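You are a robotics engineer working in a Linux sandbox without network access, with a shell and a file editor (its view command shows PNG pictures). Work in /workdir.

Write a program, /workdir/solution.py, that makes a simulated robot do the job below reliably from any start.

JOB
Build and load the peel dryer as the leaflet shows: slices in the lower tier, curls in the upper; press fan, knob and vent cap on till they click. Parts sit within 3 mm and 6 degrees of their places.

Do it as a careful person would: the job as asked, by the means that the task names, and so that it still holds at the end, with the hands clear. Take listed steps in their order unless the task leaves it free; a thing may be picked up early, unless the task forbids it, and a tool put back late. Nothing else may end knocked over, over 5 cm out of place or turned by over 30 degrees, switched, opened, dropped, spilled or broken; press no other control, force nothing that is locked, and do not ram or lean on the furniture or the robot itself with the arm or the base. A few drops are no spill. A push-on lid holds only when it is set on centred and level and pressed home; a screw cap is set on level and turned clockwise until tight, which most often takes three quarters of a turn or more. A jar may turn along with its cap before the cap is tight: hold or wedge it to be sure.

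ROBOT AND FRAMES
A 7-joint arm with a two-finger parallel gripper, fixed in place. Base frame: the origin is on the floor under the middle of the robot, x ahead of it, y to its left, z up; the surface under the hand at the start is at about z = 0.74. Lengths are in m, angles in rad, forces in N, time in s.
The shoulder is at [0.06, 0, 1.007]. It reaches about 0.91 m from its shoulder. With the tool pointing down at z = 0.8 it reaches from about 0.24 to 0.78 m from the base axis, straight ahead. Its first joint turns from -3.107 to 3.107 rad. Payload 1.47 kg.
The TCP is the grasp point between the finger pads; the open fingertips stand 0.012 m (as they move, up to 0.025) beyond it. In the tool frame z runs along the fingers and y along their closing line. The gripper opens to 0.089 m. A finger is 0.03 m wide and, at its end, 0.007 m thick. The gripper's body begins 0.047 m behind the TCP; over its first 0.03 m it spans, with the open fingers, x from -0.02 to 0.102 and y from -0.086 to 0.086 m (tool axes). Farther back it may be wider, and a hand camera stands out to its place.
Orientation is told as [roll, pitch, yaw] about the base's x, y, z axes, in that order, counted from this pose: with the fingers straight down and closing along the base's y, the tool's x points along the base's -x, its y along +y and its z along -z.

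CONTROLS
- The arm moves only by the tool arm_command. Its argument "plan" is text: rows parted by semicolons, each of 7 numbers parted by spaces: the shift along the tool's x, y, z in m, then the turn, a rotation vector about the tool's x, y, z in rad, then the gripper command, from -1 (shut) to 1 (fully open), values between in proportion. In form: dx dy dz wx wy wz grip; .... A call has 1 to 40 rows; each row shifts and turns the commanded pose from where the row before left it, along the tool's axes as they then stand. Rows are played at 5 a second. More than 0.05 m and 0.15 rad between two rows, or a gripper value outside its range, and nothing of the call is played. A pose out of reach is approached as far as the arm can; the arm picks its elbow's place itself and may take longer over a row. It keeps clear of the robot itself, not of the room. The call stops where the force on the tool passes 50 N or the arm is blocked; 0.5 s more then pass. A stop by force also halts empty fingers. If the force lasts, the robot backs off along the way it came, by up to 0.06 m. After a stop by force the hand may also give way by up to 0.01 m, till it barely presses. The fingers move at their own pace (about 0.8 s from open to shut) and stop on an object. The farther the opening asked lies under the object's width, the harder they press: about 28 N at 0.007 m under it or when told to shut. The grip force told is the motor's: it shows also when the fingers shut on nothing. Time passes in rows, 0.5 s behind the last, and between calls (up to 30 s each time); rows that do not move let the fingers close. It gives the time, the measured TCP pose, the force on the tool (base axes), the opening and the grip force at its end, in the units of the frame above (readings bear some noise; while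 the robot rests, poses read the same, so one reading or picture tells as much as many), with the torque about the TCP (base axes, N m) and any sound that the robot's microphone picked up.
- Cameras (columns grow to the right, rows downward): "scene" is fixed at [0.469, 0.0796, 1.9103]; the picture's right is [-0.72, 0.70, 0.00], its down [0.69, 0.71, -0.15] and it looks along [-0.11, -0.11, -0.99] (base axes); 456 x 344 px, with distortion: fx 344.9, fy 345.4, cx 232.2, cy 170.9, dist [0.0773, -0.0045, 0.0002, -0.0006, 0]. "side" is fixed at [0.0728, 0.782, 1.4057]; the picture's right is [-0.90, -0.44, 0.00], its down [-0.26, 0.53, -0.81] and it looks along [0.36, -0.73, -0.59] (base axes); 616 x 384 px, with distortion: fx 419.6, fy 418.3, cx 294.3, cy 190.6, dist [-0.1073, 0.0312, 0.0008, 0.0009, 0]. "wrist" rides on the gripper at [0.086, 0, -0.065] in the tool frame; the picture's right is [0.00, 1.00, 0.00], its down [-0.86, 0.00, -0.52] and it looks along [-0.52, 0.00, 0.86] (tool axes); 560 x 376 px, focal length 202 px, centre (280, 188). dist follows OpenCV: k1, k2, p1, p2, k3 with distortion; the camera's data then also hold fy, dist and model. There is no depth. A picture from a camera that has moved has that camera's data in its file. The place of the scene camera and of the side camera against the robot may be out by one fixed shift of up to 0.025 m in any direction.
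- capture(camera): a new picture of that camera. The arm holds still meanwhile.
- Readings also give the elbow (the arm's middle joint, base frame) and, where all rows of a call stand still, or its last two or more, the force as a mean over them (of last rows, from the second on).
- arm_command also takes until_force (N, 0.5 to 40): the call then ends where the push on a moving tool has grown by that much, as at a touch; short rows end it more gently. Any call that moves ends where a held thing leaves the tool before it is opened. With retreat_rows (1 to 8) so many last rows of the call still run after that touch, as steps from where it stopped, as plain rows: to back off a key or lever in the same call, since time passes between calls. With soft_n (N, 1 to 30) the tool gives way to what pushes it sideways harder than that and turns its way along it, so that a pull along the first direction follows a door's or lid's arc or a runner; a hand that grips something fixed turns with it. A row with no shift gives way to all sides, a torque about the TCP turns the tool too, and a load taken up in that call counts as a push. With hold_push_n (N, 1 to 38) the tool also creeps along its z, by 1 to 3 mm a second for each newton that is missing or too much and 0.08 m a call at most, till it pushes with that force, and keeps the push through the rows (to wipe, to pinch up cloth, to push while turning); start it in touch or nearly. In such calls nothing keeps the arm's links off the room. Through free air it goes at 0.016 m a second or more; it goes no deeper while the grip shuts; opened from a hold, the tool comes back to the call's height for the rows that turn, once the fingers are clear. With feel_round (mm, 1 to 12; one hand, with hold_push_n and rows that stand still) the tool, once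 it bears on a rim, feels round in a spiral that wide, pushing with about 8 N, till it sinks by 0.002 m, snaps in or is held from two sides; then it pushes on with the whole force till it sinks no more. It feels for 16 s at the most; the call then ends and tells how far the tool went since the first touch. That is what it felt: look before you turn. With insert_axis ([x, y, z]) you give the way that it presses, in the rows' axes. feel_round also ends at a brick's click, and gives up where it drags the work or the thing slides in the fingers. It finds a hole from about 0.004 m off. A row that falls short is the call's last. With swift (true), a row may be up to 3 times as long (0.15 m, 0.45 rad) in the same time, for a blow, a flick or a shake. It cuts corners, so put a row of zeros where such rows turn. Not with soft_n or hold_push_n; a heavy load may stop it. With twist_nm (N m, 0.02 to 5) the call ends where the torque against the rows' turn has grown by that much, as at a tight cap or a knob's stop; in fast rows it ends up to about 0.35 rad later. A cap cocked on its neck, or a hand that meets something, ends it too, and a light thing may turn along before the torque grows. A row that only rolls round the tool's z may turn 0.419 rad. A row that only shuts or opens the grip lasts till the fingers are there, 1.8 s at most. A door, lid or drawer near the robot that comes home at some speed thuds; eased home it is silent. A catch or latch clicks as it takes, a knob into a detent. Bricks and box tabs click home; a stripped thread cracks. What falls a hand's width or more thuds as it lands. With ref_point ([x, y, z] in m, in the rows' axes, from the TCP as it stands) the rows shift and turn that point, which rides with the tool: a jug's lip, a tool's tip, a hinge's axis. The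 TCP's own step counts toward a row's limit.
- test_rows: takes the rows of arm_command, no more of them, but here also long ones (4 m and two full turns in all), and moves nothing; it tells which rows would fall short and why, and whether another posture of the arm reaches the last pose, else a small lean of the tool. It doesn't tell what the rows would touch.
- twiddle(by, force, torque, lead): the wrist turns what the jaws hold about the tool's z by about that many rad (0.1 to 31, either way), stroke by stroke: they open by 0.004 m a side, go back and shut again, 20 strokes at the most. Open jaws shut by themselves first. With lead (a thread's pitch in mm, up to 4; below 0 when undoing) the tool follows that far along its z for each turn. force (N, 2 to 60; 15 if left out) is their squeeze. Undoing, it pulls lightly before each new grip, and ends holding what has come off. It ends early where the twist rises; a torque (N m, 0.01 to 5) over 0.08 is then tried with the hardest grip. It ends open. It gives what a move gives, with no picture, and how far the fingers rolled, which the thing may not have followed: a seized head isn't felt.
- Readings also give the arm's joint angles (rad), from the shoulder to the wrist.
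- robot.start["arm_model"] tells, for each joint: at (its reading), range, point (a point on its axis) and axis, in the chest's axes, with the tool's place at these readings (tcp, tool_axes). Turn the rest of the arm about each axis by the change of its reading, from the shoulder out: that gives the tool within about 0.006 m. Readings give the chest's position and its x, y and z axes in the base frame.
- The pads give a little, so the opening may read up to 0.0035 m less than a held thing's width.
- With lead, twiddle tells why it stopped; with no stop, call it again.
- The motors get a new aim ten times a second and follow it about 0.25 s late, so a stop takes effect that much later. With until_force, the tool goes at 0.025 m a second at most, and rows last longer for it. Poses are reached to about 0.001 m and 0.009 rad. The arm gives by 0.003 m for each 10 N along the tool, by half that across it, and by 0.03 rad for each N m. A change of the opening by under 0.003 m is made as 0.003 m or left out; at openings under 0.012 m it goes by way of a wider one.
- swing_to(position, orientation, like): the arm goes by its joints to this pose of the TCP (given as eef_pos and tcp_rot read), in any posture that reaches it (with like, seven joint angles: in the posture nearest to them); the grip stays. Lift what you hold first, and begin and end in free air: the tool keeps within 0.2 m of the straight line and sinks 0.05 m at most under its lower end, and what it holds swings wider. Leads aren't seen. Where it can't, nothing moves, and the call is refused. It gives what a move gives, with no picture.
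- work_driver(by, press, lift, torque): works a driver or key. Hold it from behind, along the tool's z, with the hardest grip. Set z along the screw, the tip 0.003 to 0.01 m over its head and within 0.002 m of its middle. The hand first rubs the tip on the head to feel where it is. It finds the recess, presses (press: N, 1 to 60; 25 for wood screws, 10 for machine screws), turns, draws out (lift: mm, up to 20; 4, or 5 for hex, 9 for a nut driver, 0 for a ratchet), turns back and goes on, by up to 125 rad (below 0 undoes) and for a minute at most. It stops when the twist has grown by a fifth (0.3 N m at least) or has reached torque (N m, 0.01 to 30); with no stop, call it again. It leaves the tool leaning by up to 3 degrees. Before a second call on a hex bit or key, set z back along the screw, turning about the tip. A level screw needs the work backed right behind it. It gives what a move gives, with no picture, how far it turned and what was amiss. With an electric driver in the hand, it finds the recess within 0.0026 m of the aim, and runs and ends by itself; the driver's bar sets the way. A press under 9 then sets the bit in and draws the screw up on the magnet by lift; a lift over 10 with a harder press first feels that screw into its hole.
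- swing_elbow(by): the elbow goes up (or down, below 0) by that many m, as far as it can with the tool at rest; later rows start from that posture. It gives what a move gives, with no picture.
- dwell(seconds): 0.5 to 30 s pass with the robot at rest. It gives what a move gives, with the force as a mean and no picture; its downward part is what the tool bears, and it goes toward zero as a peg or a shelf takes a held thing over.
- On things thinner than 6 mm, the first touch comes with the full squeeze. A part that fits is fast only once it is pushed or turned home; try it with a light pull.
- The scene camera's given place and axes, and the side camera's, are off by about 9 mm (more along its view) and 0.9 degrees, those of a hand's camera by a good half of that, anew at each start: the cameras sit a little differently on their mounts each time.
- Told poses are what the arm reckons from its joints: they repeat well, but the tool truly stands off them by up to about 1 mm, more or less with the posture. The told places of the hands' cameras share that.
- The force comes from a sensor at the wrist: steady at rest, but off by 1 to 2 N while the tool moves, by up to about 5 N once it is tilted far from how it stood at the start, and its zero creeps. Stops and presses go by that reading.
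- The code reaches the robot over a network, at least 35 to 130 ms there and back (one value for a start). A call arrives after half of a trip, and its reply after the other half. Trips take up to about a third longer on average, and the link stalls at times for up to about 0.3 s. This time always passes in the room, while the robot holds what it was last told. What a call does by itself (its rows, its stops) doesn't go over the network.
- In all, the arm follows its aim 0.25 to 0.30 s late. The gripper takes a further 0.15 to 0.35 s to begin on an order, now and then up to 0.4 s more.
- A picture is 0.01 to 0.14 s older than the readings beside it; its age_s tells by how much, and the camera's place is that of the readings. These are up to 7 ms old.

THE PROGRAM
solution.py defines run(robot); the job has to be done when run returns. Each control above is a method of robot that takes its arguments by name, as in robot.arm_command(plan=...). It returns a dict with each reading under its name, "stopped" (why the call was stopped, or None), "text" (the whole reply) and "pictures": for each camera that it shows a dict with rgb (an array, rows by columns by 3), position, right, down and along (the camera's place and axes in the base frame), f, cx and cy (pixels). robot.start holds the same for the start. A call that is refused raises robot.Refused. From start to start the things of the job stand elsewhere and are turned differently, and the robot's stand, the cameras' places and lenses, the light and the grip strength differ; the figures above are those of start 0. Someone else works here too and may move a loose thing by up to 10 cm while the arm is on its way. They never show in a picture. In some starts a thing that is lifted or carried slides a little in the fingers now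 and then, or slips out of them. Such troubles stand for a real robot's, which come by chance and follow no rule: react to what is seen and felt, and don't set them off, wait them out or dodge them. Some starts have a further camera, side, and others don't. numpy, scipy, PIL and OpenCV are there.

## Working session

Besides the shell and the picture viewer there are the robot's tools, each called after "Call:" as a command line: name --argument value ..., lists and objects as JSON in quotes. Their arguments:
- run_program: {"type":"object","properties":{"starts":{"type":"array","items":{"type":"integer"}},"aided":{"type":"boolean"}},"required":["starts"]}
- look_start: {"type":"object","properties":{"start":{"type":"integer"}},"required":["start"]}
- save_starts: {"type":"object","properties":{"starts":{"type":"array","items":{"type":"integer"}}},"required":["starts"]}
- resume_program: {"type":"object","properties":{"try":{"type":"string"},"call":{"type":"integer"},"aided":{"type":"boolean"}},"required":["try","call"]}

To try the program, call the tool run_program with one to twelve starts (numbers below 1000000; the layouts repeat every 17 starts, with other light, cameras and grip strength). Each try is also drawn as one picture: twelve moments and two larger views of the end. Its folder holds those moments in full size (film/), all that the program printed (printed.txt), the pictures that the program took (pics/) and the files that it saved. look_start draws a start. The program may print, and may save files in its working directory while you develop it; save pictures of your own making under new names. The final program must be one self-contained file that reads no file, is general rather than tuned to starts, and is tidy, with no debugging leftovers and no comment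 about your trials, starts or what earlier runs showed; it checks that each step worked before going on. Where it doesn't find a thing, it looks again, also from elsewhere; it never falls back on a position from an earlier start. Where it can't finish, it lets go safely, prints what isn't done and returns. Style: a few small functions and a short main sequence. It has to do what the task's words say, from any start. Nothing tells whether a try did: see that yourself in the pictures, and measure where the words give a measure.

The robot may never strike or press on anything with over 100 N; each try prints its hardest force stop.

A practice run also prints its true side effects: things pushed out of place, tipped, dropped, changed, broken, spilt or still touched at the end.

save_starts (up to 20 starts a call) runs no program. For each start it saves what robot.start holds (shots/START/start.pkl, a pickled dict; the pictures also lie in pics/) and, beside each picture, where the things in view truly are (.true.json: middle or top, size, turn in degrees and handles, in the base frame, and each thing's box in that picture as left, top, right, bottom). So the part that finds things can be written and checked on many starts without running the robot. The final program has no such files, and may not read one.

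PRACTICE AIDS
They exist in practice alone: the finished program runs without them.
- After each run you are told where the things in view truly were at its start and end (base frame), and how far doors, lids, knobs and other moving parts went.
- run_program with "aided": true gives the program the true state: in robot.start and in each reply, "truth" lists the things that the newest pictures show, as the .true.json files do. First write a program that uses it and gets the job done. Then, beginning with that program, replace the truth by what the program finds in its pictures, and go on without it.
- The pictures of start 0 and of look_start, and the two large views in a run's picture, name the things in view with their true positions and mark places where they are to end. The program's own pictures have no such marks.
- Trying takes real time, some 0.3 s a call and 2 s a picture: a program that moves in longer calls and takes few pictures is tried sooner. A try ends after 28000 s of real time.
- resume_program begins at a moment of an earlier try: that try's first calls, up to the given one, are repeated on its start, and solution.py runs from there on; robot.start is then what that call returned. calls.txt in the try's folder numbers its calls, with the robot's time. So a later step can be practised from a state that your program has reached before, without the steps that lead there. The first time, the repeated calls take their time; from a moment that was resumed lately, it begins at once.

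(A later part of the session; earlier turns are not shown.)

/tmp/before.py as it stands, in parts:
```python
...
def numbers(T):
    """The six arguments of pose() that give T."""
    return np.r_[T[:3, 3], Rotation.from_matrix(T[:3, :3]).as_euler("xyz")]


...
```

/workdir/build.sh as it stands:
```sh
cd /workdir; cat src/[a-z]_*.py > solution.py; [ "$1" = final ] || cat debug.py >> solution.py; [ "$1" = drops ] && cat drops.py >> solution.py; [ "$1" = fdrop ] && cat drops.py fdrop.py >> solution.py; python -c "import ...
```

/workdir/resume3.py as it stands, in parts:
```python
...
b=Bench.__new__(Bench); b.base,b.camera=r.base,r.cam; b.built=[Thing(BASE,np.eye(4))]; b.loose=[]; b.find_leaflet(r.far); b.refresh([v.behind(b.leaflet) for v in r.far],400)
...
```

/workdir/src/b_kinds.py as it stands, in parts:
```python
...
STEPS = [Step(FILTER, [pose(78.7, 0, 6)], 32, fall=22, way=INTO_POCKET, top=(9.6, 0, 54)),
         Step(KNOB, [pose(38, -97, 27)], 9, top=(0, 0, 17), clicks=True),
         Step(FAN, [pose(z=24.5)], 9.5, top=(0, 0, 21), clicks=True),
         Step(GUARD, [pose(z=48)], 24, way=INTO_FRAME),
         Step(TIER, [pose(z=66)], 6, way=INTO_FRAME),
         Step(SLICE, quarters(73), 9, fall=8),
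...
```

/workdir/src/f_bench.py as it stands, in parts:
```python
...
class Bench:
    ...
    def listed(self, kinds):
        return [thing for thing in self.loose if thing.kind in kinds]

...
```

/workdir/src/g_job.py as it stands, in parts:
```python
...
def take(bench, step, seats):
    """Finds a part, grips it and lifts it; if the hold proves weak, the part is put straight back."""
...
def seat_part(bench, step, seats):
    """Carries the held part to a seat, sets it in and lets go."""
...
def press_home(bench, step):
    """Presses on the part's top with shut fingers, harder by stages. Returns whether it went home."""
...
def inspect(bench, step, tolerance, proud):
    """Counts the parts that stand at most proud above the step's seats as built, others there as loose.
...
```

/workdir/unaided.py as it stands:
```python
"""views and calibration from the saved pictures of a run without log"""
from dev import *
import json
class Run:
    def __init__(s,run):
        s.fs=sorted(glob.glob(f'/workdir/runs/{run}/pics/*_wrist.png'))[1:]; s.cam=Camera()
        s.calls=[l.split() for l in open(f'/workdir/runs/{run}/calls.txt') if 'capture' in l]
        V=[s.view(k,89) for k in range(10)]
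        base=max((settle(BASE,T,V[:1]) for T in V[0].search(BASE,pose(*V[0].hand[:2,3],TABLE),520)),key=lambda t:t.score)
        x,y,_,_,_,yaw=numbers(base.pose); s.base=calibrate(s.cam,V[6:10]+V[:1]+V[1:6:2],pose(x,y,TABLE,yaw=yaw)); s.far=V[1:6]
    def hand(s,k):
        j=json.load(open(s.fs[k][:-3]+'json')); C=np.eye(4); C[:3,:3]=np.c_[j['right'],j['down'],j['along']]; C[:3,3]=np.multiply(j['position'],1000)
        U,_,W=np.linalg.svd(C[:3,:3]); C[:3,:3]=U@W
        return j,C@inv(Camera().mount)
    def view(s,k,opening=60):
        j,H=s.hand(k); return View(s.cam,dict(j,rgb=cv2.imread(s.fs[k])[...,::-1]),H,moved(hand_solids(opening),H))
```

```bash
cd /workdir && cat src/e_arm.py src/f_bench.py
```

```text
# ---------------------------------------------------------------- moving

FIRM = 1.3


class Arm:
    """The robot's controls in terms of hand poses, with a model of its joints."""
    TOOL = np.array([-1.0, 1.0, -1.0])

    def __init__(self, robot):
        self.robot, self.asked, self.sounds = robot, 89.0, ""
        self.model = {name: np.array(value, float) for name, value in robot.start["arm_model"].items()}
        self.read(robot.start)
        self.aim = self.hand

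    def read(self, reply):
        self.hand = pose(*np.multiply(reply["eef_pos"], 1000), *reply["tcp_rot"])
        self.opening, self.squeeze = reply["opening"] * 1000, reply["grasp_force"]
        self.joints, self.force, self.stopped = np.array(reply["joint angles"]), np.array(reply["force"]), reply.get("stopped") or ""
        self.sounds += str(reply.get("heard") or "")

    def forward(self, joints):
        """The hand's pose at these joint angles, and its Jacobian."""
        R, shift, axes, points = np.eye(3), np.array(self.robot.start["chest position"]), [], []
        for axis, point, turn in zip(self.model["axis"], self.model["point"], joints - self.model["at"]):
            axes.append(R @ axis)
            points.append(R @ point + shift)
            R = R @ cv2.Rodrigues(axis * turn)[0]
            shift = points[-1] - R @ point
        T, tcp = np.eye(4), R @ self.model["tcp"] + shift
        T[:3, :3], T[:3, 3] = R @ self.model["tool_axes"].T * self.TOOL, tcp * 1000
        return T, np.c_[np.cross(axes, tcp - points), axes].T

    def joints_for(self, T, bend=0.68):
        """Joint angles that reach T well within their ranges, the elbow up and bent this much at least; None if there are none."""
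        joints = np.array([bearing(T), 0.3, 0, 2.0, 0, 0.9, (bearing(T) - np.arctan2(-T[0, 1], T[1, 1])) % (2 * pi) - pi])
        for _ in range(15):
            at, J = self.forward(joints)
            miss = np.r_[(T - at)[:3, 3] / 1000, cv2.Rodrigues(T[:3, :3] @ at[:3, :3].T)[0][:, 0]]
            if np.abs(miss).max() < 1e-4:
                low, high = self.model["range"].T + [[0.2], [-0.2]]
                low[[1, 3, 5]] = -0.6, bend, 0.25 if joints[1] < 0.6 else 0.1
                return joints if ((joints > low) & (joints < high)).all() else None
            J[:, 2] = 0
            step = np.linalg.solve(J.T @ J + 1e-4 * np.eye(7), J.T @ miss)
            joints = joints + step * min(1, 0.5 / np.abs(step).max())
        return None

    def reaches(self, *poses):
        return all(self.joints_for(T) is not None for T in poses)

    def within_reach(self, poses):
        """A list with the first of the poses that can be reached, if there is one."""
        return list(islice(filter(self.reaches, poses), 1))

    def strayed(self):
        """Whether the arm has worked itself into a posture far from the one that joints_for() gives."""
        usual = self.joints_for(self.hand)
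        return usual is None or np.abs(usual - self.joints).max() > 1

    def holds(self, least=0.5):
        return self.squeeze > least and self.opening > 3

    def rest(self):
        """Lets the arm and the fingers come to a stand, and reads them."""
        for _ in range(4):
            before = self.opening
            self.read(self.robot.dwell(seconds=0.5))
            if abs(self.opening - before) < 1:
                break

    def keeps(self):
        """Whether the fingers have the part firmly, after closing by their smallest step if they barely press."""
        self.rest()
        if not self.holds(FIRM):
            self.grip(self.asked - 3.1)
            self.rest()
        return self.holds(FIRM)

    def slid(self):
        """Whether the last call ended because the held part stirred in the fingers, though they still have it."""
        stirred = "left the tool" in self.stopped
        if stirred and not self.keeps():
            raise Trouble("the part slipped out of the fingers")
        return stirred

    def arc(self, start, end, pace):
        """The poses that the hand passes on its way by the joints, about pace mm apart."""
        a, b = self.joints if start is self.hand else self.joints_for(start), self.joints_for(end)
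        count = int(max(distance(start, end), 220 * np.abs(b - a).max()) / pace) + 3
        return [self.forward(joints)[0] for joints in np.linspace(a, b, count)]

    def swing(self, T):
        try:
            self.read(self.robot.swing_to(position=(T[:3, 3] / 1000).tolist(), orientation=numbers(T)[3:].tolist(),
                                          like=self.joints_for(T).tolist()))
            self.aim = self.hand if self.stopped else T
        except self.robot.Refused:
            self.follow(self.arc(self.hand, T, 20)[1:])
        if self.slid():
            self.move(T)
        if self.stopped:
            raise Trouble(f"the arm was stopped: {self.stopped}")

    def play(self, path, **options):
        """Makes one call that goes through the poses, one a row. Returns whether it ran to its end."""
        rows = [(*twist(A, B) * np.r_[self.TOOL / 1000, self.TOOL], self.asked / 44.5 - 1) for A, B in zip([self.aim] + path, path)]
        try:
            self.read(self.robot.arm_command(plan="; ".join(" ".join(f"{x:.6f}" for x in row) for row in rows), **options))
        except self.robot.Refused as refusal:
            raise Trouble(f"a move was refused: {refusal}") from refusal
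        self.aim = self.hand if self.stopped else path[-1]
        return not self.stopped

    def follow(self, path, **options):
        """Goes through any number of poses. Returns whether it got to the last unhindered."""
        while path:
            part = path[:40]
            if not self.play(part, **options):
                if not self.slid():
                    return False
                part = part[:1 + np.argmin([distance(T, self.hand) + 100 * angle(T, self.hand) for T in part])]
            path = path[len(part):]
        return True

    def move(self, T, pace=12, **options):
        """Goes straight to T, pace mm a row. Returns whether it got there unhindered."""
        rest, arrived = self.force, self.follow(between(self.aim, T, pace), **options)
        if norm(self.force - rest) < 2.5 and norm(rest) < 6:
            self.aim = pose(*0.25 * (self.hand - self.aim)[:3, 3]) @ self.aim
        return arrived

    def grip(self, opening):
        self.asked = float(np.clip(opening, 0, 89))
        self.play([self.aim] * 3)

    def downward(self):
        """The way down, in the tool's axes."""
        return (self.hand[2, :3] * -self.TOOL).tolist()

    def feel_round(self):
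        """Pushes down lightly and circles until the held part sinks."""
        self.play([self.aim] * 3, hold_push_n=9, feel_round=4, insert_axis=self.downward())
        self.aim = self.hand


# ---------------------------------------------------------------- the bench

class Bench:
    """What is known of the bench: the dryer so far, the loose things, and what the hand holds.

    base is the dryer's pose as its topmost frame tells it, footing that of the housing itself.
    """
    def __init__(self, robot):
        self.arm, self.camera = Arm(robot), Camera()
        self.base, self.built, self.loose, self.leaflet, self.holder, self.spots = None, [], [], [], [], []
        self.footing, self.held, self.grip, self.tried, self.rounds = None, None, None, [], 0

    def dryer(self, but=None):
        return moved([solid for thing in self.built if thing is not but for solid in thing.solids()], self.base) if self.built else []

    def obstacles(self, but=None):
        loose = [solid for thing in self.loose if thing is not but for solid in thing.solids()]
        return self.dryer() + self.leaflet + self.holder + loose

    def listed(self, kinds):
        return [thing for thing in self.loose if thing.kind in kinds]

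    def look(self):
        self.arm.rest()
        picture = self.arm.robot.capture(camera="wrist")["pictures"]["wrist"]
        near = hand_solids(self.arm.opening) + (self.held.solids() if self.held else [])
        return View(self.camera, picture, self.arm.hand, moved(near, self.arm.hand) + self.leaflet)

    def bulk(self):
        """Points on the hand and on what it holds."""
        held = [apply(self.held.pose, self.held.kind.bounds * [k, k, 1]) for k in (1, 0.65, 0.3)] if self.held else []
        return np.vstack([hand_points(self.arm.opening), *held])

    def travel(self, target):
        """Swings to the target by the lowest route that keeps clear of everything known."""
        arm, points, solids = self.arm, self.bulk(), self.obstacles() + [box(-2000, 2000, -2000, 2000, 0, TABLE + 8)]

        def raised(T, height):
            return arm.within_reach(pose(-back * np.cos(bearing(T)), -back * np.sin(bearing(T)), max(height - T[2, 3], 0)) @ T
                                    for back in (0, 40, -40, 80, -80, 120, -120, 180, 240))

        def room(route):
            return min(clearance(apply(T, points), solids) for A, B in zip([arm.hand] + route, route) for T in arm.arc(A, B, 20)[1:])

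        if not arm.reaches(target):
            raise Trouble("out of reach")
        if arm.strayed() and not self.held:
            arm.move(pose(z=max(TABLE + 330 - arm.hand[2, 3], 0)) @ arm.aim)
        wanted, best = min(20, 0.7 * min(clearance(apply(T, points), solids) for T in (arm.hand, target))), None
        for height in (0, TABLE + 150, TABLE + 220, TABLE + 290, TABLE + 360):
            route = [via for T in (arm.hand, target) if T[2, 3] < height for via in raised(T, height)] + [target]
            best = max(best or (-np.inf,), (room(route), route), key=lambda option: option[0])
            if best[0] >= wanted:
                break
        if best[0] < min(wanted, 3):
            raise Trouble("no clear way")
        for T in best[1]:
            arm.swing(T)

    def carry(self, target):
        """Takes the held part to the target steadily, by the way on which it hangs lowest, so that it cannot fall far."""
        arm, points, solids = self.arm, self.bulk(), self.obstacles()
        arc = arm.arc(arm.hand, target, 15) if arm.reaches(target) else []
        aside = np.cross([0, 0, 1], (target - arm.hand)[:3, 3]) / (apart(target, arm.hand) + 100)

        def lowest(T):
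            at = apply(T, points)
            rises = TABLE + np.arange(21, 300, 5) - at[:, 2].min()
            return T[2, 3] + next((rise for rise in rises if clearance(at + [0, 0, rise], solids) > 9), np.inf)

        def way(bow):
            path = [pose(*aside * bow * sin(pi * k / (len(arc) - 1))) @ T for k, T in enumerate(arc)]
            heights = [lowest(T) for T in path[:-1]] + [max(lowest(target), target[2, 3])]
            for T, height in zip(path, minimum_filter1d(maximum_filter1d(heights, 9), 7)):
                T[2, 3] = height
            return np.mean(heights) + 0.02 * abs(bow), path

        ways = [way(bow) for bow in (0, 60, -60, 120, -120, 190, -190) if arc]
        path = cheapest(ways, lambda path, _: 0 if arm.reaches(*path[1:]) else np.inf)[1]
        route = path + [target] if path else [pose(z=40) @ arm.aim]
        arm.follow([T for A, B in zip([arm.aim] + route, route) for T in between(A, B, 20)])
        self.travel(target)

    def look_from(self, poses):
        views = []
        for T in poses:
            try:
                self.travel(T)
                views.append(self.look())
            except Trouble:
                continue
        return views

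    def overviews(self, azimuth):
        """Pictures of the whole bench, from other spots in each round."""
        shift, self.rounds = (0, 9, -9)[self.rounds % 3], self.rounds + 1
        spots = [(-32, 440, 0), (-26, 620, 35), (0, 540, 35), (26, 620, 35), (32, 440, 0)]
        height = TABLE + 320 + abs(3 * shift)
        return self.look_from(pose(yaw=azimuth + radians(turn + shift)) @ pose(reach, 0, height, pitch=radians(lean), yaw=pi)
                              for turn, reach, lean in spots)

    def refresh(self, views, span, kinds=LOOSE, least=SURE):
        """Brings the list of loose things up to date with what these pictures show, searching them for these kinds."""
        views, found = [view.behind(self.dryer()) for view in views], []
        for thing in self.loose:
            showing = [view for view in views if view.shows(thing.kind, thing.pose) > 0.8]
            if showing:
                anew, score = settle(thing.kind, thing.pose, showing, trust=TRUST), likeness(thing.kind, thing.pose, showing, TRUST)
                thing = anew if anew.score > score + 0.04 else Thing(thing.kind, thing.pose, score)
            found.append(thing)
        for view, kind in product(views, [kind for kind in kinds if sum(thing.kind is kind for thing in self.built) < kind.count]):
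            for T in view.search(kind, pose(*apply(view.hand, [-50, 0, 0])[:2], TABLE + 8), span):
                known = any(thing.kind is kind and thing.score > 0.7 and apart(thing.pose, T) < 12 for thing in found)
                if not known and apart(T, self.base) > 70 and view.shows(kind, T) > 0.5 and likeness(kind, T, [view]) > 0.15:
                    thing = settle(kind, T, [view] + [other for other in views if other is not view], (0, -8, 7))
                    found += [thing] * bool(thing.score > least)
        self.loose = distinct(found, FAINT)

    def survey(self, kinds):
        self.refresh(self.overviews(np.arctan2(self.base[1, 3], self.base[0, 3])), 400, kinds, FAINT)

    def hunt(self, kinds, spot):
        """Looks from three sides under a spot for a part that may have come to rest at any height and tilt."""
        x, y, z = spot[:3, 3]
        sides = [[pose(x, y, z, pitch=lean, yaw=bearing(spot) + pi) @ pose(yaw=turn) @ pose(0, 0, 130) for lean in (0, 0.3, 0.6, 0.9)]
                 for turn in (-2.1, 0, 2.1)]
        views = [view.behind(self.dryer()) for view in self.look_from(T for side in sides for T in self.arm.within_reach(side))]
        known = [thing.pose for thing in self.listed(kinds)]
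        known += [self.base @ thing.pose for thing in self.built if thing.kind in kinds]
        level = [pose(x, y, height) for height in np.arange(TABLE, z + 5, 8)]

        def new(kind, T):
            showing = sum(view.shows(kind, T) > 0.6 for view in views)
            return showing > 1 and all(distance(T, other) > 15 for other in known)

        found = []
        for planes in (level, [T for plane in level[::2] for T in leaning(plane, (0.35, 0.7), 8)]):
            for kind in kinds:
                starts = [T for plane, view in product(planes, views) for T in view.search(kind, plane, 110) if new(kind, T)]
                starts.sort(key=lambda T: -likeness(kind, T, views))
                found += [thing for thing in (settle(kind, T, views) for T in starts[:6]) if new(kind, thing.pose)]
            if any(thing.score > 0.8 for thing in found):
                break
        for thing in distinct(found)[:1]:
            if thing.kind.period:
                thing.pose = nearest_turn(thing.pose, spot @ inv(thing.kind.upright), thing.kind.period)
            self.loose.append(thing)

    def recheck(self, kinds, things):
        """Strikes doubtful things from the list, and hunts for parts of these kinds where they seemed to be."""
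        for thing in things:
            self.loose.remove(thing)
            self.hunt(kinds, pose(z=35) @ thing.pose @ thing.kind.upright)

    def begin(self):
        """Finds the base, calibrates the camera on it, and finds the leaflet and the parts."""
        start = np.arctan2(self.arm.hand[1, 3], self.arm.hand[0, 3])
        for turn in (0, 0.7, -0.7, 1.4, -1.4):
            first = self.look_from([pose(yaw=start + turn) @ pose(430, 0, TABLE + 390, pitch=radians(15), yaw=pi)])
            found = [settle(BASE, T, first) for view in first for T in view.search(BASE, pose(*view.hand[:2, 3], TABLE), 520)]
            base = max(found, key=lambda thing: thing.score, default=None)
            if base and base.score > 0.65:
                break
        else:
            raise Trouble("the base was not found")
        x, y, _, _, _, yaw = numbers(base.pose)
        far = self.overviews(np.arctan2(y, x))
        near = self.look_from(pose(x, y, TABLE + height, yaw=bearing(base.pose) + radians(turn)) @ pose(25)
                              for turn, height in ((45, 260), (135, 190), (225, 260), (315, 190)))
        self.base = calibrate(self.camera, near + first + far[::2], pose(x, y, TABLE, yaw=yaw))
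        self.built = [Thing(BASE, np.eye(4))]
        self.find_leaflet(far)
        self.refresh([view.behind(self.leaflet) for view in first + far], 400)
        self.holder = [solid for thing in self.loose if thing.kind is FILTER for solid in moved(HOLDER, thing.pose)]
        spots = [pose(*(a.pose + b.pose)[:2, 3] / 2, TABLE) for a, b in combinations_with_replacement(self.loose, 2)]
        self.spots = [spot for spot in spots if all(apart(spot, thing.pose) > 50 for thing in self.loose if thing.kind is SLICE)]

    def find_leaflet(self, views):
        """Finds the leaflet's stand, which the arm has to keep clear of; it looks again until the stand shows plainly."""
        near = pose(*self.base[:2, 3], TABLE, yaw=bearing(self.base))
        for least in (0.8, 0.65, SURE):
            views = views or self.overviews(np.arctan2(near[1, 3], near[0, 3]))
            starts = [T @ pose(0, shift) for view in views for T in view.search(LEAFLET, near, 450)[:2] for shift in (0, -16, 16)]
            fits = [fit(LEAFLET, T, views, [20, 20, 2, 0.005, 0.02, 0.1]) for T in starts]
            found, views = distinct([Thing(LEAFLET, T, likeness(LEAFLET, T, views)) for T in fits], least), []
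            if found:
                self.leaflet = found[0].solids()
                return
        raise Trouble("the leaflet was not found")

    def track(self, views):
        """Measures anew where the dryer stands, by its topmost frame."""
        top = [thing for thing in self.built if thing.kind in (BASE, TIER, LID)][-1]
        kind, was = top.kind, pose(*self.base[:2, 3], TABLE, yaw=numbers(self.base)[5]) @ top.pose
        views, slack = [view.behind(self.dryer(but=top)) for view in views], [5, 5, 0.7, 0.002, 0.002, 0.05]
        if sum(len(view.trace(kind, was)[0]) for view in views) < 15:
            return

        def best(T, starts):
            fits = [T] + [fit(kind, start, views, slack) for start in starts]
            return max(fits, key=lambda F: likeness(kind, F, views, TRUST) + 0.04 * (F is T))

        T = fit(kind, was, views, slack)
        if likeness(kind, T, views, TRUST) < 0.6:
            T = best(T, [nearest_turn(start, was, kind.period) for view in views for start in view.search(kind, was, 120)])
        # The rim's inner edge may have been taken for its outer one.
        for x, y in ((6, 0), (0, 6)):
            T = best(T, [T @ pose(x, y), T @ pose(-x, -y)])
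        if likeness(kind, T, views, TRUST) < 0.4:
            raise Trouble("the dryer is not clearly seen")
        self.base = T @ inv(top.pose)
        if kind is BASE or apart(self.base, self.footing) > 4:
            self.footing = self.base

    def watch_held(self, view):
        """Measures how the held part sits in the fingers; a slide or turn is believed only where it shows plainly."""
        kind, was, views = self.held.kind, self.held.pose, [view.in_hand(hand_solids(self.arm.opening))]
        if not (self.arm.holds() or self.arm.keeps()):
            raise Trouble(f"the {kind.name} is no longer in the fingers")
        if kind is FILTER:
            return
        turn, tilt = 0.1 * bool(kind.period), 0.01 if kind.radius > 50 else 0.002
        T = fit(kind, was, views, [2, 2, 0.1, tilt, tilt, turn])
        yaws = np.linspace(-0.3, 0.3, 25) if kind.period and support(kind, T, views) < 0.4 else [0]
        slid = max((fit(kind, pose(z=-drop) @ was @ pose(yaw=yaw), views, [1.5, 1.5, 4, 0.06, 0.06, turn])
                    for drop, yaw in product((0, 3, 6, 9), yaws)), key=lambda T: support(kind, T, views))
        if apart(T, was) > 2 or support(kind, slid, views) > support(kind, T, views) + (0.03 if kind.radius > 50 else 0.15):
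            T = slid
        elif kind.radius < 50:
            T = pose(0.7 * (was - T)[0, 3]) @ T
        self.held = Thing(kind, T, support(kind, T, views))
```

Call:
save_starts --starts '[219,220,229]'

```text
shots/219: start.pkl, pics/000_scene.true.json, pics/000_wrist.true.json, pics/000_side.true.json
shots/220: start.pkl, pics/000_scene.true.json, pics/000_wrist.true.json, pics/000_side.true.json
shots/229: start.pkl, pics/000_scene.true.json, pics/000_wrist.true.json, pics/000_side.true.json
```

```bash
cd /workdir && ls runs | tail -15; ls runs/068_start229 | head; cat runs/068_start229/printed.txt; cat runs/068_start229/calls.txt | sed -n 25,140p | cut -c1-150; cat resume3.py; cat wr.py
```

```text
065_start217
066_start217
067_start217
068_start219
068_start220
068_start221
068_start222
068_start223
068_start224
068_start225
068_start226
068_start227
068_start228
068_start229
068_start230
calls.txt
film
film.png
pics
printed.txt
solution.py
Trying again: the fingers cannot reach the part.
Trying again: there is no way to grip the filter.
Trying again: there is no way to grip the filter.
Trying again: the filter does not go in.
Trying again: the filter does not go in.
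Stopped: the filter could not be fitted. Not done: filter, knob, fan, guard, tier, slice, tier, curl, lid, cap.
25 32.7 s swing_to
26 33.7 s dwell
27 33.8 s capture
28 36.3 s swing_to
29 37.4 s dwell
30 37.5 s capture
31 69.5 s swing_to
32 70.6 s dwell
33 70.7 s capture
34 74.3 s arm_command
35 76.0 s swing_to
36 77.1 s dwell
37 77.1 s capture
38 78.2 s swing_to
39 81.6 s arm_command
40 83.4 s arm_command
41 84.6 s arm_command
42 93.2 s arm_command
43 94.6 s swing_to
44 95.7 s dwell
45 95.7 s capture
46 97.6 s arm_command
47 98.7 s dwell
48 98.7 s capture
49 102.5 s arm_command
50 106.1 s arm_command
51 106.9 s arm_command
52 108.1 s arm_command
53 111.2 s arm_command
54 112.6 s arm_command
55 114.8 s arm_command
56 115.8 s arm_command
57 118.0 s arm_command
58 121.6 s arm_command
59 122.5 s arm_command
60 124.1 s arm_command
61 125.9 s arm_command
62 127.3 s arm_command
63 129.3 s arm_command
64 133.2 s swing_to
65 135.5 s arm_command
66 139.6 s arm_command
67 140.6 s arm_command
68 141.6 s arm_command
69 142.7 s arm_command
70 143.7 s arm_command
71 144.7 s arm_command
72 145.7 s arm_command
73 146.7 s arm_command
74 147.7 s arm_command
75 148.9 s arm_command
76 149.9 s arm_command
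77 151.1 s arm_command
78 152.3 s arm_command
79 153.4 s arm_command
80 154.4 s arm_command
81 155.4 s arm_command
82 156.6 s arm_command
83 157.8 s arm_command
84 158.8 s arm_command
85 160.0 s arm_command
86 161.0 s arm_command
87 165.0 s arm_command
88 167.2 s arm_command
89 169.2 s arm_command
90 171.4 s swing_to
91 172.5 s dwell
92 172.6 s capture
93 173.9 s swing_to
94 175.0 s dwell
95 175.1 s capture
96 177.6 s swing_to
97 178.7 s dwell
98 178.7 s capture
99 180.5 s swing_to
100 181.6 s dwell
101 181.7 s capture
102 183.0 s swing_to
103 184.1 s dwell
104 184.1 s capture
105 186.2 s swing_to
106 187.3 s dwell
107 187.4 s capture
108 189.9 s swing_to
109 191.0 s dwell
110 191.0 s capture
111 204.0 s swing_to
112 205.1 s dwell
113 205.2 s capture
114 208.3 s swing_to
115 209.4 s dwell
116 209.4 s capture
117 212.6 s swing_to
118 213.7 s dwell
119 213.7 s capture
120 246.5 s swing_to
121 247.5 s dwell
122 247.6 s capture
123 251.0 s arm_command
124 252.8 s swing_to
125 253.8 s dwell
126 253.9 s capture
127 255.1 s swing_to
128 258.7 s arm_command
129 260.5 s arm_command
130 261.7 s arm_command
131 271.0 s arm_command
132 279.6 s arm_command
133 282.0 s arm_command
134 282.8 s swing_to
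135 284.0 s dwell
136 284.1 s capture
137 287.4 s arm_command
138 288.4 s dwell
139 288.5 s capture
140 292.2 s arm_command
"""usage: resume3.py RUN nsteps script.py -> solution.py with the bench rebuilt from an unaided run's first pictures, nsteps done; runs main(bench)"""
import sys,base64,subprocess,re
from unaided import *
r=Run(sys.argv[1]); n=int(sys.argv[1].split('start')[1])
b=Bench.__new__(Bench); b.base,b.camera=r.base,r.cam; b.built=[Thing(BASE,np.eye(4))]; b.loose=[]; b.find_leaflet(r.far); b.refresh([v.behind(b.leaflet) for v in r.far],400)
spots = [pose(*(p.pose + q.pose)[:2, 3] / 2, TABLE) for p, q in combinations_with_replacement(b.loose, 2)]
spots = [spot for spot in spots if all(apart(spot, thing.pose) > 50 for thing in b.loose if thing.kind is SLICE)]
S=dict(start={k:v for k,v in pickle.load(open(f'/workdir/shots/{n}/start.pkl','rb')).items() if k!='pictures'},base=r.base,mount=r.cam.mount,white=r.cam.white,
       leaflet=b.leaflet,loose=[(t.kind.name,t.pose,t.score) for t in b.loose],spots=spots,holder=[s for t in b.loose if t.kind is FILTER for s in moved(HOLDER,t.pose)])
subprocess.run('sh build.sh',shell=True)
open('solution.py','a').write(f'''
import base64
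S=pickle.loads(base64.b64decode({base64.b64encode(pickle.dumps(S))!r}))
KINDS={{k.name:k for k in [*GRIPS,BASE]}}
class Proxy:
    def __init__(s,r): s.r=r; s.start={{**S['start'],**r.start,**r.dwell(seconds=0.5)}}
    def __getattr__(s,n): return getattr(s.r,n)
    def capture(s, **k):
        r = s.r.capture(**k); TRUE['last'] = r.get('truth'); return r
def run(robot):
    b=Bench(Proxy(robot)); TRUE['robot']=robot; done=STEPS[:{sys.argv[2]}]
    b.camera.mount,b.camera.white,b.base,b.footing,b.leaflet,b.holder,b.spots=S['mount'],S['white'],S['base'],S['base'],S['leaflet'],S['holder'],S['spots']
    b.built=[Thing(BASE,np.eye(4))]+[Thing(st.kind,seat) for st in done for seat in st.seats]
    b.loose=[Thing(KINDS[k],T,s) for k,T,s in S['loose'] if sum(t.kind is KINDS[k] for t in b.built)<KINDS[k].count]
    b.arm.asked=b.arm.opening
    try: main(b)
    except Exception: print(traceback.format_exc()[-900:])
    finally: pickle.dump(LOG, open('log.pkl', 'wb'))
'''+open(sys.argv[3]).read())
"""usage: wr.py RUN t0 t1 [scale] [cols] -> o.png with the wrist pictures between these times"""
import glob,cv2,numpy as np,json,sys
d='runs/'+sys.argv[1]; t0,t1=map(float,sys.argv[2:4]); s=float(sys.argv[4]) if len(sys.argv)>4 else .5; n=int(sys.argv[5]) if len(sys.argv)>5 else 5
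caps=[l.split() for l in open(d+'/calls.txt') if 'capture' in l]
fs=sorted(glob.glob(d+'/pics/*_wrist.png'))[1:]
ims=[]
for k,(c,f) in enumerate(zip(caps,fs)):
    if t0<float(c[1])<t1:
        im=cv2.resize(cv2.imread(f),None,fx=s,fy=s,interpolation=cv2.INTER_AREA); cv2.putText(im,f'p{k} c{c[0]} {c[1]}',(5,16),0,.5,(0,255,255),2); ims.append(im)
while len(ims)%n: ims.append(ims[0]*0)
cv2.imwrite('o.png',np.vstack([np.hstack(ims[i:i+n]) for i in range(0,len(ims),n)])); print(len(ims))
```

```bash
cd /workdir && python wr.py 068_start229 60 290 0.7 3; grep -n "FILTER\|STEPS\|Step(" src/b_kinds.py src/d_world.py | cut -c1-200; cat src/d_world.py; sed -n 140,194p src/b_kinds.py
```

```text
18
src/b_kinds.py:90:FILTER = Kind("filter", [frame(4, 25, 54), *(line((x, y, 14), (x, y, 54), 6) for x in (4, -4) for y in (25, -25)),
src/b_kinds.py:111:LOOSE = [FILTER, KNOB, FAN, GUARD, TIER, SLICE, CURL, LID, CAP]
src/b_kinds.py:135:GRIPS = {FILTER: Grip(8, 45, spins=(pi / 2, -pi / 2), corners=(21, -21)),
src/b_kinds.py:139:    FILTER: {Kind("fallen filter", [frame(27, 25, 8), frame(27, 25, 0)], [box(-27, 27, -25, 25, 0, 8)],
src/b_kinds.py:185:STEPS = [Step(FILTER, [pose(78.7, 0, 6)], 32, fall=22, way=INTO_POCKET, top=(9.6, 0, 54)),
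src/b_kinds.py:186:         Step(KNOB, [pose(38, -97, 27)], 9, top=(0, 0, 17), clicks=True),
src/b_kinds.py:187:         Step(FAN, [pose(z=24.5)], 9.5, top=(0, 0, 21), clicks=True),
src/b_kinds.py:188:         Step(GUARD, [pose(z=48)], 24, way=INTO_FRAME),
src/b_kinds.py:189:         Step(TIER, [pose(z=66)], 6, way=INTO_FRAME),
src/b_kinds.py:190:         Step(SLICE, quarters(73), 9, fall=8),
src/b_kinds.py:191:         Step(TIER, [pose(z=100)], 6, way=INTO_FRAME),
src/b_kinds.py:192:         Step(CURL, quarters(107), 8, fall=3),
src/b_kinds.py:193:         Step(LID, [pose(z=134)], 6, way=INTO_FRAME),
src/b_kinds.py:194:         Step(CAP, [pose(z=148)], 8, top=(0, 0, 20), clicks=True)]


def nearest_turn(T, like, period):
    """The pose that looks the same as T and is turned most nearly as like is."""
    turn = numbers(inv(T) @ like)[5]
    return T @ pose(yaw=np.round(turn / period) * period if period else turn)


def calibrate(camera, views, base):
    """Finds the camera's true place on the hand from views of the base, and returns the base's pose, turned as its panel shows."""
    marks, mount = [], camera.mount
    for view in views:
        fits = [fit(BASE, T, [view], [9, 9, 9, 0.03, 0.03, 0.1])
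                for height in (-14, -7, 0, 7, 14) for T in view.search(BASE, base @ pose(z=height), 30)[:1]]
        best = max(fits, key=lambda T: support(BASE, T, [view]), default=base)
        if support(BASE, best, [view]) > 0.7:
            marks.append((view, *view.marks(BASE, nearest_turn(best, base, BASE.period), 1.5)))
    if len(marks) < 4:
        raise Trouble("the base is not clearly seen")

    def misses(x):
        camera.mount, at = mount @ pose(*x[:6]), base @ pose(*x[6:])
        return np.concatenate([((view.project(apply(at, points)) - uv) * across).sum(axis=1) for view, points, uv, across in marks]
                              + [x / [6, 6, 9, 0.02, 0.02, 0.02, 50, 50, 0.01, 0.001, 0.001, 0.2]])

    x = least_squares(misses, np.zeros(12), x_scale="jac", loss="soft_l1", f_scale=0.4).x
    camera.mount, base = mount @ pose(*x[:6]), base @ pose(*x[6:])
    rim = np.vstack([view.colours(apply(base, BASE.patch[None, :, :3]))[0] for view, *_ in marks])
    camera.white = camera.white * np.median(rim, axis=0)
    views = [view.behind(moved(PANEL.solids, base)) for view, *_ in marks]
    return max((base @ turn for turn in BASE.turns), key=lambda T: likeness(PANEL, T, views))
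                  yellow, line((20, -18, 8), (20, 18, 8)), period=2 * pi, tilt=0.06,
                  upright=pose(-27, 0, 4, pitch=pi / 2)): Grip(50, 2, (0, 17, -17), (0, pi))},
    KNOB: {KNOB.inverted(17, [circle(13.3, 0), circle(3.2, 0)], circle(8, 17)): Grip(27, 4),
           KNOB.lying(13.3, 8.5, 8.5, [circle(12.5, 17), circle(13.3, 0)], pi): Grip(27, 4, (0, 6, -6), (0, pi))},
    FAN: {FAN.inverted(20.7, [circle(29.2, 0), circle(3.2, 0, 20)], circle(15, 20.7)): Grip(58, 10)},
    CURL: {CURL.lying(20, 10.3, 10.3, [circle(16, 20.3), circle(16, 0.3)], pi): Grip(39.5, 6, (0, 4, -4), (0, pi), pinch=2)},
    CAP: {CAP.inverted(20, [circle(19, 9), circle(11.5, 0)], circle(15.5, 11)): Grip(38, 2),
          CAP.lying(19, 13.5, 4.5, [circle(19, 9), circle(11.5, 0)], 2 * pi): Grip(38, 7, (0, 6, -6), (0, pi))}}
GRIPS.update(pair for forms in FALLEN.values() for pair in forms.items())


@dataclass
class Step:
    """Where a part goes.

    seats: places in the base's frame. entry: how far above its seat the part first meets the dryer.
    fall: how far above its seat it is let go. way: the stages by which it is rocked into its opening.
    top: where it is pressed home. clicks: whether it clicks then.
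    """
    kind: Kind
    seats: list
    entry: float
    fall: float = 0.0
    way: list = ()
    top: tuple = ()
    clicks: bool = False

    def __post_init__(self):
        self.soft, self.forms = GRIPS[self.kind].soft, (self.kind, *FALLEN.get(self.kind, ()))


def quarters(z):
    return [pose(x, y, z) for x in (31, -31) for y in (31, -31)]


def rocked(x, y, stages):
    """Poses that lead a part's corner (x, y) in first, from its shift (dx, dy, dz) and the part's tilt in degrees."""
    return [pose(x + dx, y + dy, dz, -radians(roll), radians(pitch)) @ pose(-x, -y) for dx, dy, dz, roll, pitch in stages]


INTO_POCKET = rocked(4, 25, [(-2, -3, 4, 5, 9), (-2, -3, -1.8, 5, 9), (0.8, -3, -2, 5, 9), (0.8, -3, -3, 5, 0),
                             (0.3, 0, -3, 5, 0), (0.3, 0, -3, 0, 0), (0.2, 0, -4.2, 0, 0)])
INTO_FRAME = rocked(63, 63, [(-3, -3, 5, 4, 4), (-3, -3, -3, 4, 4), (1.3, 1.3, -3, 4, 4),
                             (1.2, 1.2, -3.6, 0, 0), (-0.4, -0.4, -4.2, 0, 0)])

STEPS = [Step(FILTER, [pose(78.7, 0, 6)], 32, fall=22, way=INTO_POCKET, top=(9.6, 0, 54)),
         Step(KNOB, [pose(38, -97, 27)], 9, top=(0, 0, 17), clicks=True),
         Step(FAN, [pose(z=24.5)], 9.5, top=(0, 0, 21), clicks=True),
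         Step(GUARD, [pose(z=48)], 24, way=INTO_FRAME),
         Step(TIER, [pose(z=66)], 6, way=INTO_FRAME),
         Step(SLICE, quarters(73), 9, fall=8),
         Step(TIER, [pose(z=100)], 6, way=INTO_FRAME),
         Step(CURL, quarters(107), 8, fall=3),
         Step(LID, [pose(z=134)], 6, way=INTO_FRAME),
         Step(CAP, [pose(z=148)], 8, top=(0, 0, 20), clicks=True)]
```

View /workdir/o.png

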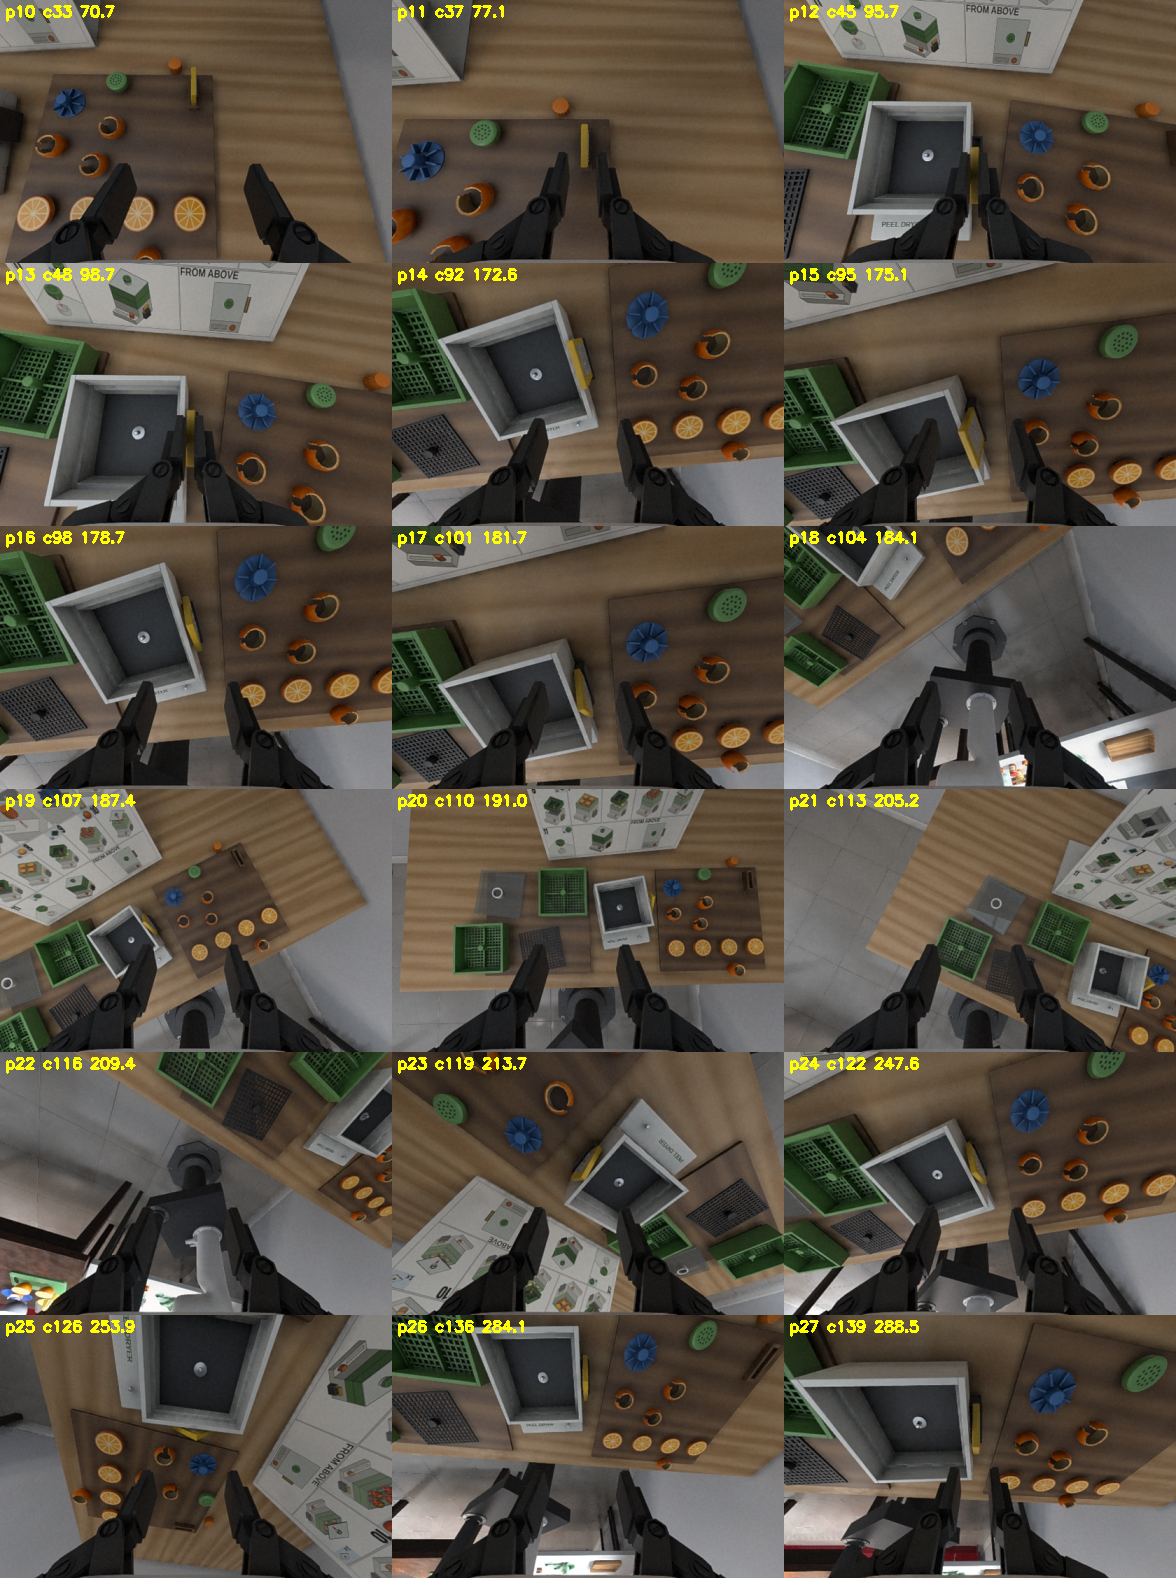

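```bash
cd /workdir && cat debug.py | head -90; cat > x3.py <<'EOF'
def main(b):
    step=STEPS[0]; b.arm.sounds=""; b.tried=[]
    take(b, step, step.seats); seat_part(b, step, step.seats)
    print('home', press_home(b, step))
    print('awry', inspect(b, step, 1.4, step.entry), [(t.kind.name, numbers(inv(b.base)@t.pose).round(2), t.score) for t in b.listed(step.forms)], [t.kind.name for t in b.built])
EOF
python resume3.py 068_start229 0 x3.py
```

```text
# ---- development only
import pickle, time, traceback
LOG, TRUE = [], {}
for _f in FALLEN.values():
    for _i, _k in enumerate(_f): _k.name += '2' * _i
np.set_printoptions(suppress=True, linewidth=250)
def _n(T): return (numbers(T) * [1, 1, 1, 57.3, 57.3, 57.3]).round(1).tolist()
_out = open('log.txt', 'w')
def say(*a): print(*a, file=_out, flush=True)
def _wrap(owner, name, after=None, before=None):
    get = (lambda: owner[name]) if isinstance(owner, dict) else (lambda: getattr(owner, name))
    f = get()
    def g(*a, **k):
        state = before(*a, **k) if before else None
        try: r = f(*a, **k)
        except Trouble as t:
            say('   !!', name, t); raise
        if after: after(r, state, *a, **k)
        return r
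    owner.__setitem__(name, g) if isinstance(owner, dict) else setattr(owner, name, g)
CALLS, FORCES = [0], []
def _read(r, s, arm, reply):
    arm.last = reply; CALLS[0] += 1; FORCES.append(reply['force'][2])
    if reply.get('heard') or reply.get('stopped'): say('      heard', reply.get('heard'), 'stopped', reply.get('stopped'), reply['force'], reply.get('torque'))
_wrap(Arm, 'read', _read)
def _truth(b, kind, T):
    names = {'air filter': FILTER, 'fan guard': GUARD, 'drying tier': TIER, 'mandarin slice': SLICE, 'peel curl': CURL, 'dryer lid': LID, 'fan': FAN, 'vent cap': CAP}
    mid = apply(T, [0, 0, kind.bounds[:, 2].max() / 2])
    d = [np.multiply(t['centre'], 1000) - mid for t in TRUE.get('last') or [] if names.get(t['name']) is kind and 'centre' in t]
    return (min(d, key=norm) @ b.arm.hand[:3, :3]).round(1).tolist() if d else ''
def _near(kind, spot):
    word = {FILTER: 'filter', GUARD: 'guard', TIER: 'tier', SLICE: 'slice', CURL: 'curl', LID: 'lid', CAP: 'cap', KNOB: 'knob', FAN: 'fan'}[kind]
    return [(np.multiply(t['centre'], 1000).round().tolist(), t.get('tilt')) for t in TRUE.get('last') or [] if t['name'].endswith(word) and 'centre' in t and norm(np.multiply(t['centre'][:2], 1000) - spot[:2, 3]) < 130]
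def _look(v, s, b):
    CALLS[0] += 1
    v.index = len(LOG)
    LOG.append(dict(rgb=(v.image * 255).round().astype(np.uint8), f=v.focal, cx=v.centre[0], cy=v.centre[1], hand=v.hand, opening=b.arm.opening, solids=v.solids,
                    base=b.base, footing=b.footing, held=b.held and (b.held.kind.name, b.held.pose), built=[(t.kind.name, t.pose) for t in b.built],
                    loose=[(t.kind.name, t.pose, t.score) for t in b.loose], mount=b.camera.mount, white=b.camera.white, leaflet=b.leaflet,
                    asked=b.arm.asked, tried=list(b.tried), holder=b.holder, spots=b.spots, grip=next((k.name for k in GRIPS if GRIPS[k] is b.grip), None), aim=b.arm.aim, truth=TRUE.get('last'), start={k: v for k, v in b.arm.robot.start.items() if k not in ('pictures', 'truth')}))
    say('    pic', v.index, 'call', CALLS[0] - 1, 't', b.arm.last['time'], _n(v.hand))
_wrap(Bench, 'look', _look)
_wrap(Bench, 'travel')
_wrap(Arm, 'swing', None, lambda arm, T: distance(arm.hand, T) < 15 and arm.holds() and say('      drift', (T - arm.hand)[:3, 3].round(1).tolist(), (arm.joints - arm.joints_for(T)).round(2).tolist()))
_wrap(Bench, 'hunt', lambda r, s, b, kinds, spot: say('    hunt', _n(spot)[:3], [(t.kind.name, _n(t.pose), round(float(t.score), 2)) for t in b.loose if not any(t is o for o in s)], 'TRUE', _near(kinds[0], spot)), lambda b, *a: list(b.loose))
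_wrap(Bench, 'refresh', lambda r, s, b, v, span, *k: say('    loose', [(t.kind.name, *t.pose[:3, 3].round().astype(int).tolist(), round(np.degrees(np.arccos(min(1, t.pose[2, 2])))), round(float(t.score), 2)) for t in b.loose if span > 200 or not any(t is o for o in s)]), lambda b, v, span, *k: list(b.loose))
_wrap(Bench, 'begin', lambda r, s, b: say('BEGIN base', _n(b.base), 'mount', _n(inv(Camera().mount) @ b.camera.mount), 'leaflet', len(b.leaflet)))
def _track(r, s, b, views):
    top = [t for t in b.built if t.kind in (BASE, TIER, LID)][-1]
    say('    track', top.kind.name, _n(inv(s @ top.pose) @ b.base @ top.pose), round(likeness(top.kind, b.base @ top.pose, [v.behind(b.dryer(but=top)) for v in views], TRUST), 2))
_wrap(Bench, 'track', _track, lambda b, v: b.base)
_wrap(Bench, 'watch_held', lambda r, s, b, *v: say('    held', _n(b.held.pose @ inv(s))[3:], (b.held.pose - s)[:3, 3].round(1).tolist(), round(b.held.score, 2), 'open', round(b.arm.opening, 1), b.arm.squeeze, 'true', _truth(b, b.held.kind, b.arm.hand @ b.held.pose)), lambda b, *v: b.held.pose)
_wrap(Arm, "move", lambda r, s, arm, T, *a, **k: (k or a == (0.8,)) and say('      move', a, k, r, 'left', (T - arm.hand)[:3, 3].round(1).tolist(), 'F', arm.last['force']))
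_wrap(Arm, 'grip', lambda r, s, arm, o: say('      grip', round(o, 1), '->', round(arm.opening, 1), arm.squeeze))
_wrap(Arm, 'feel_round', lambda r, s, arm: say('      feel', (arm.hand - s)[:3, 3].round(1)), lambda arm: arm.hand)
_wrap(globals(), 'press_home', lambda r, s, b, step: say('  pressed', r, b.arm.sounds, 'max', max(FORCES, default=0)), lambda *a: FORCES.clear())
_wrap(globals(), 'lower', lambda r, s, b, step, seat, k: say('    lower', k, r, _n(inv(b.base @ seat) @ b.arm.hand @ b.held.pose)))
_wrap(globals(), 'plan_grip', lambda r, s, b, step, seats, part, *a, **k: say('    grip plan', _n(inv(part.pose) @ r), 'part', _n(part.pose), 'cpu', round(time.process_time() - s, 1)), lambda *a, **k: time.process_time())
_wrap(globals(), 'plan_rest', lambda r, s, b: say('    rest', _n(r), 'part tilt', round(np.degrees(np.arccos((r @ b.held.pose)[2, 2].clip(-1, 1))))))
_wrap(globals(), 'carry_out', None, lambda b, step: say('STEP', step.kind.name))
for _name in ('take', 'seat_part', 'press_home', 'recover', 'let_go', 'coax', 'draw_out', 'slide'):
    _wrap(globals(), _name, None, lambda *a, _name=_name: say('  ' + _name, 'call', CALLS[0] - 1))
def _errors(b, step):
    base = [t for t in TRUE.get('last') or [] if t['name'] == 'peel dryer base']
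    return [_truth(b, step.kind, b.base @ seat) for seat in step.seats if any(t.pose is seat for t in b.built)]
_wrap(globals(), 'inspect', lambda r, s, b, step, *tol: say('  inspect', sum(t.kind is step.kind for t in b.built), 'built; awry', [_n(inv(b.base @ seat) @ t.pose) for t, seat in r], 'loose', [(_n(inv(b.base) @ t.pose), round(float(t.score), 2)) for t in b.loose if t.kind is step.kind and apart(t.pose, b.base) < 110], 'true', _errors(b, step)))
LEVEL = []
_wrap(globals(), 'fit', lambda r, s, kind, T, views, slack: list(slack[:3]) == [3, 3, 0.2] and LEVEL.append((kind, r, views)))
def _food(r, s, b, step, *a):
    for kind, T, views in LEVEL:
        true = [np.multiply(t['centre'], 1000) for t in TRUE.get('last') or [] if t['name'].endswith(step.kind.name) and 'centre' in t]
        if true: say('    food', step.kind.name, [v.index for v in views], (inv(b.base) @ T)[:2, 3].round(1).tolist(), 'off truth', min(((c - T[:3, 3])[:2] for c in true), key=norm).round(1).tolist(), round(likeness(kind, T, views), 2))
    LEVEL.clear()
_wrap(globals(), 'inspect', _food)
_carry = carry_out
def carry_out(bench, step):
    try: _carry(bench, step)
    except Trouble as t:
        print('SKIP', t)
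        if step.kind in (TIER, LID): raise
_run = run
def run(robot):
    t = time.time()
    capture = robot.capture
    class Spy:
        def __getattr__(s, n): return getattr(robot0, n)
        def capture(s, **k):
            r = capture(**k); TRUE['last'] = r.get('truth'); return r
```

Call:
resume_program --try "068_start229" --call 30

```text
start 229: the program ran to its end; ended at 146 s after 67 calls; force stops 0; side effects: none; picture: runs/070_start229/film.png
truly, at the start (base frame, m): peel dryer base middle [0.531, 0.344, 0.776], turned -36.0 degrees; air filter middle [0.883, 0.132, 0.775], turned -45.0 degrees; fan guard middle [0.278, 0.452, 0.756], turned -35.0 degrees; drying tier middle [0.168, 0.581, 0.768], turned -44.0 degrees; mandarin slice middle [0.565, 0.161, 0.759], turned -45.0 degrees; mandarin slice middle [0.622, 0.104, 0.759], turned -45.0 degrees; mandarin slice middle [0.678, 0.047, 0.759], turned -45.0 degrees; mandarin slice middle [0.735, -0.009, 0.759], turned -45.0 degrees; drying tier middle [0.45, 0.523, 0.768], turned -45.0 degrees; peel curl middle [0.64, 0.235, 0.759], turned -45.0 degrees; peel curl middle [0.672, 0.157, 0.759], turned -54.0 degrees; peel curl middle [0.642, -0.014, 0.759], turned 37.0 degrees; peel curl middle [0.733, 0.188, 0.759], turned -81.0 degrees; dryer lid middle [0.312, 0.668, 0.759], turned 127.0 degrees; fan middle [0.703, 0.288, 0.758], turned 168.0 degrees; vent cap middle [0.796, 0.25, 0.758], turned -4.0 degrees
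truly, at the end (base frame, m): peel dryer base middle [0.531, 0.344, 0.776], turned -36.0 degrees; air filter middle [0.602, 0.322, 0.789], turned -36.0 degrees; fan guard middle [0.278, 0.452, 0.756], turned -35.0 degrees; drying tier middle [0.168, 0.581, 0.768], turned -44.0 degrees; mandarin slice middle [0.565, 0.161, 0.759], turned -45.0 degrees; mandarin slice middle [0.622, 0.104, 0.759], turned -45.0 degrees; mandarin slice middle [0.678, 0.047, 0.759], turned -45.0 degrees; mandarin slice middle [0.735, -0.009, 0.759], turned -45.0 degrees; drying tier middle [0.45, 0.523, 0.768], turned -45.0 degrees; peel curl middle [0.64, 0.235, 0.759], turned -45.0 degrees; peel curl middle [0.672, 0.157, 0.759], turned -54.0 degrees; peel curl middle [0.642, -0.014, 0.759], turned 37.0 degrees; peel curl middle [0.733, 0.188, 0.759], turned -81.0 degrees; dryer lid middle [0.312, 0.668, 0.759], turned 127.0 degrees; fan middle [0.701, 0.289, 0.758], turned 173.0 degrees; vent cap middle [0.796, 0.25, 0.758], turned -4.0 degrees
home False
awry [] [] ['base']
```

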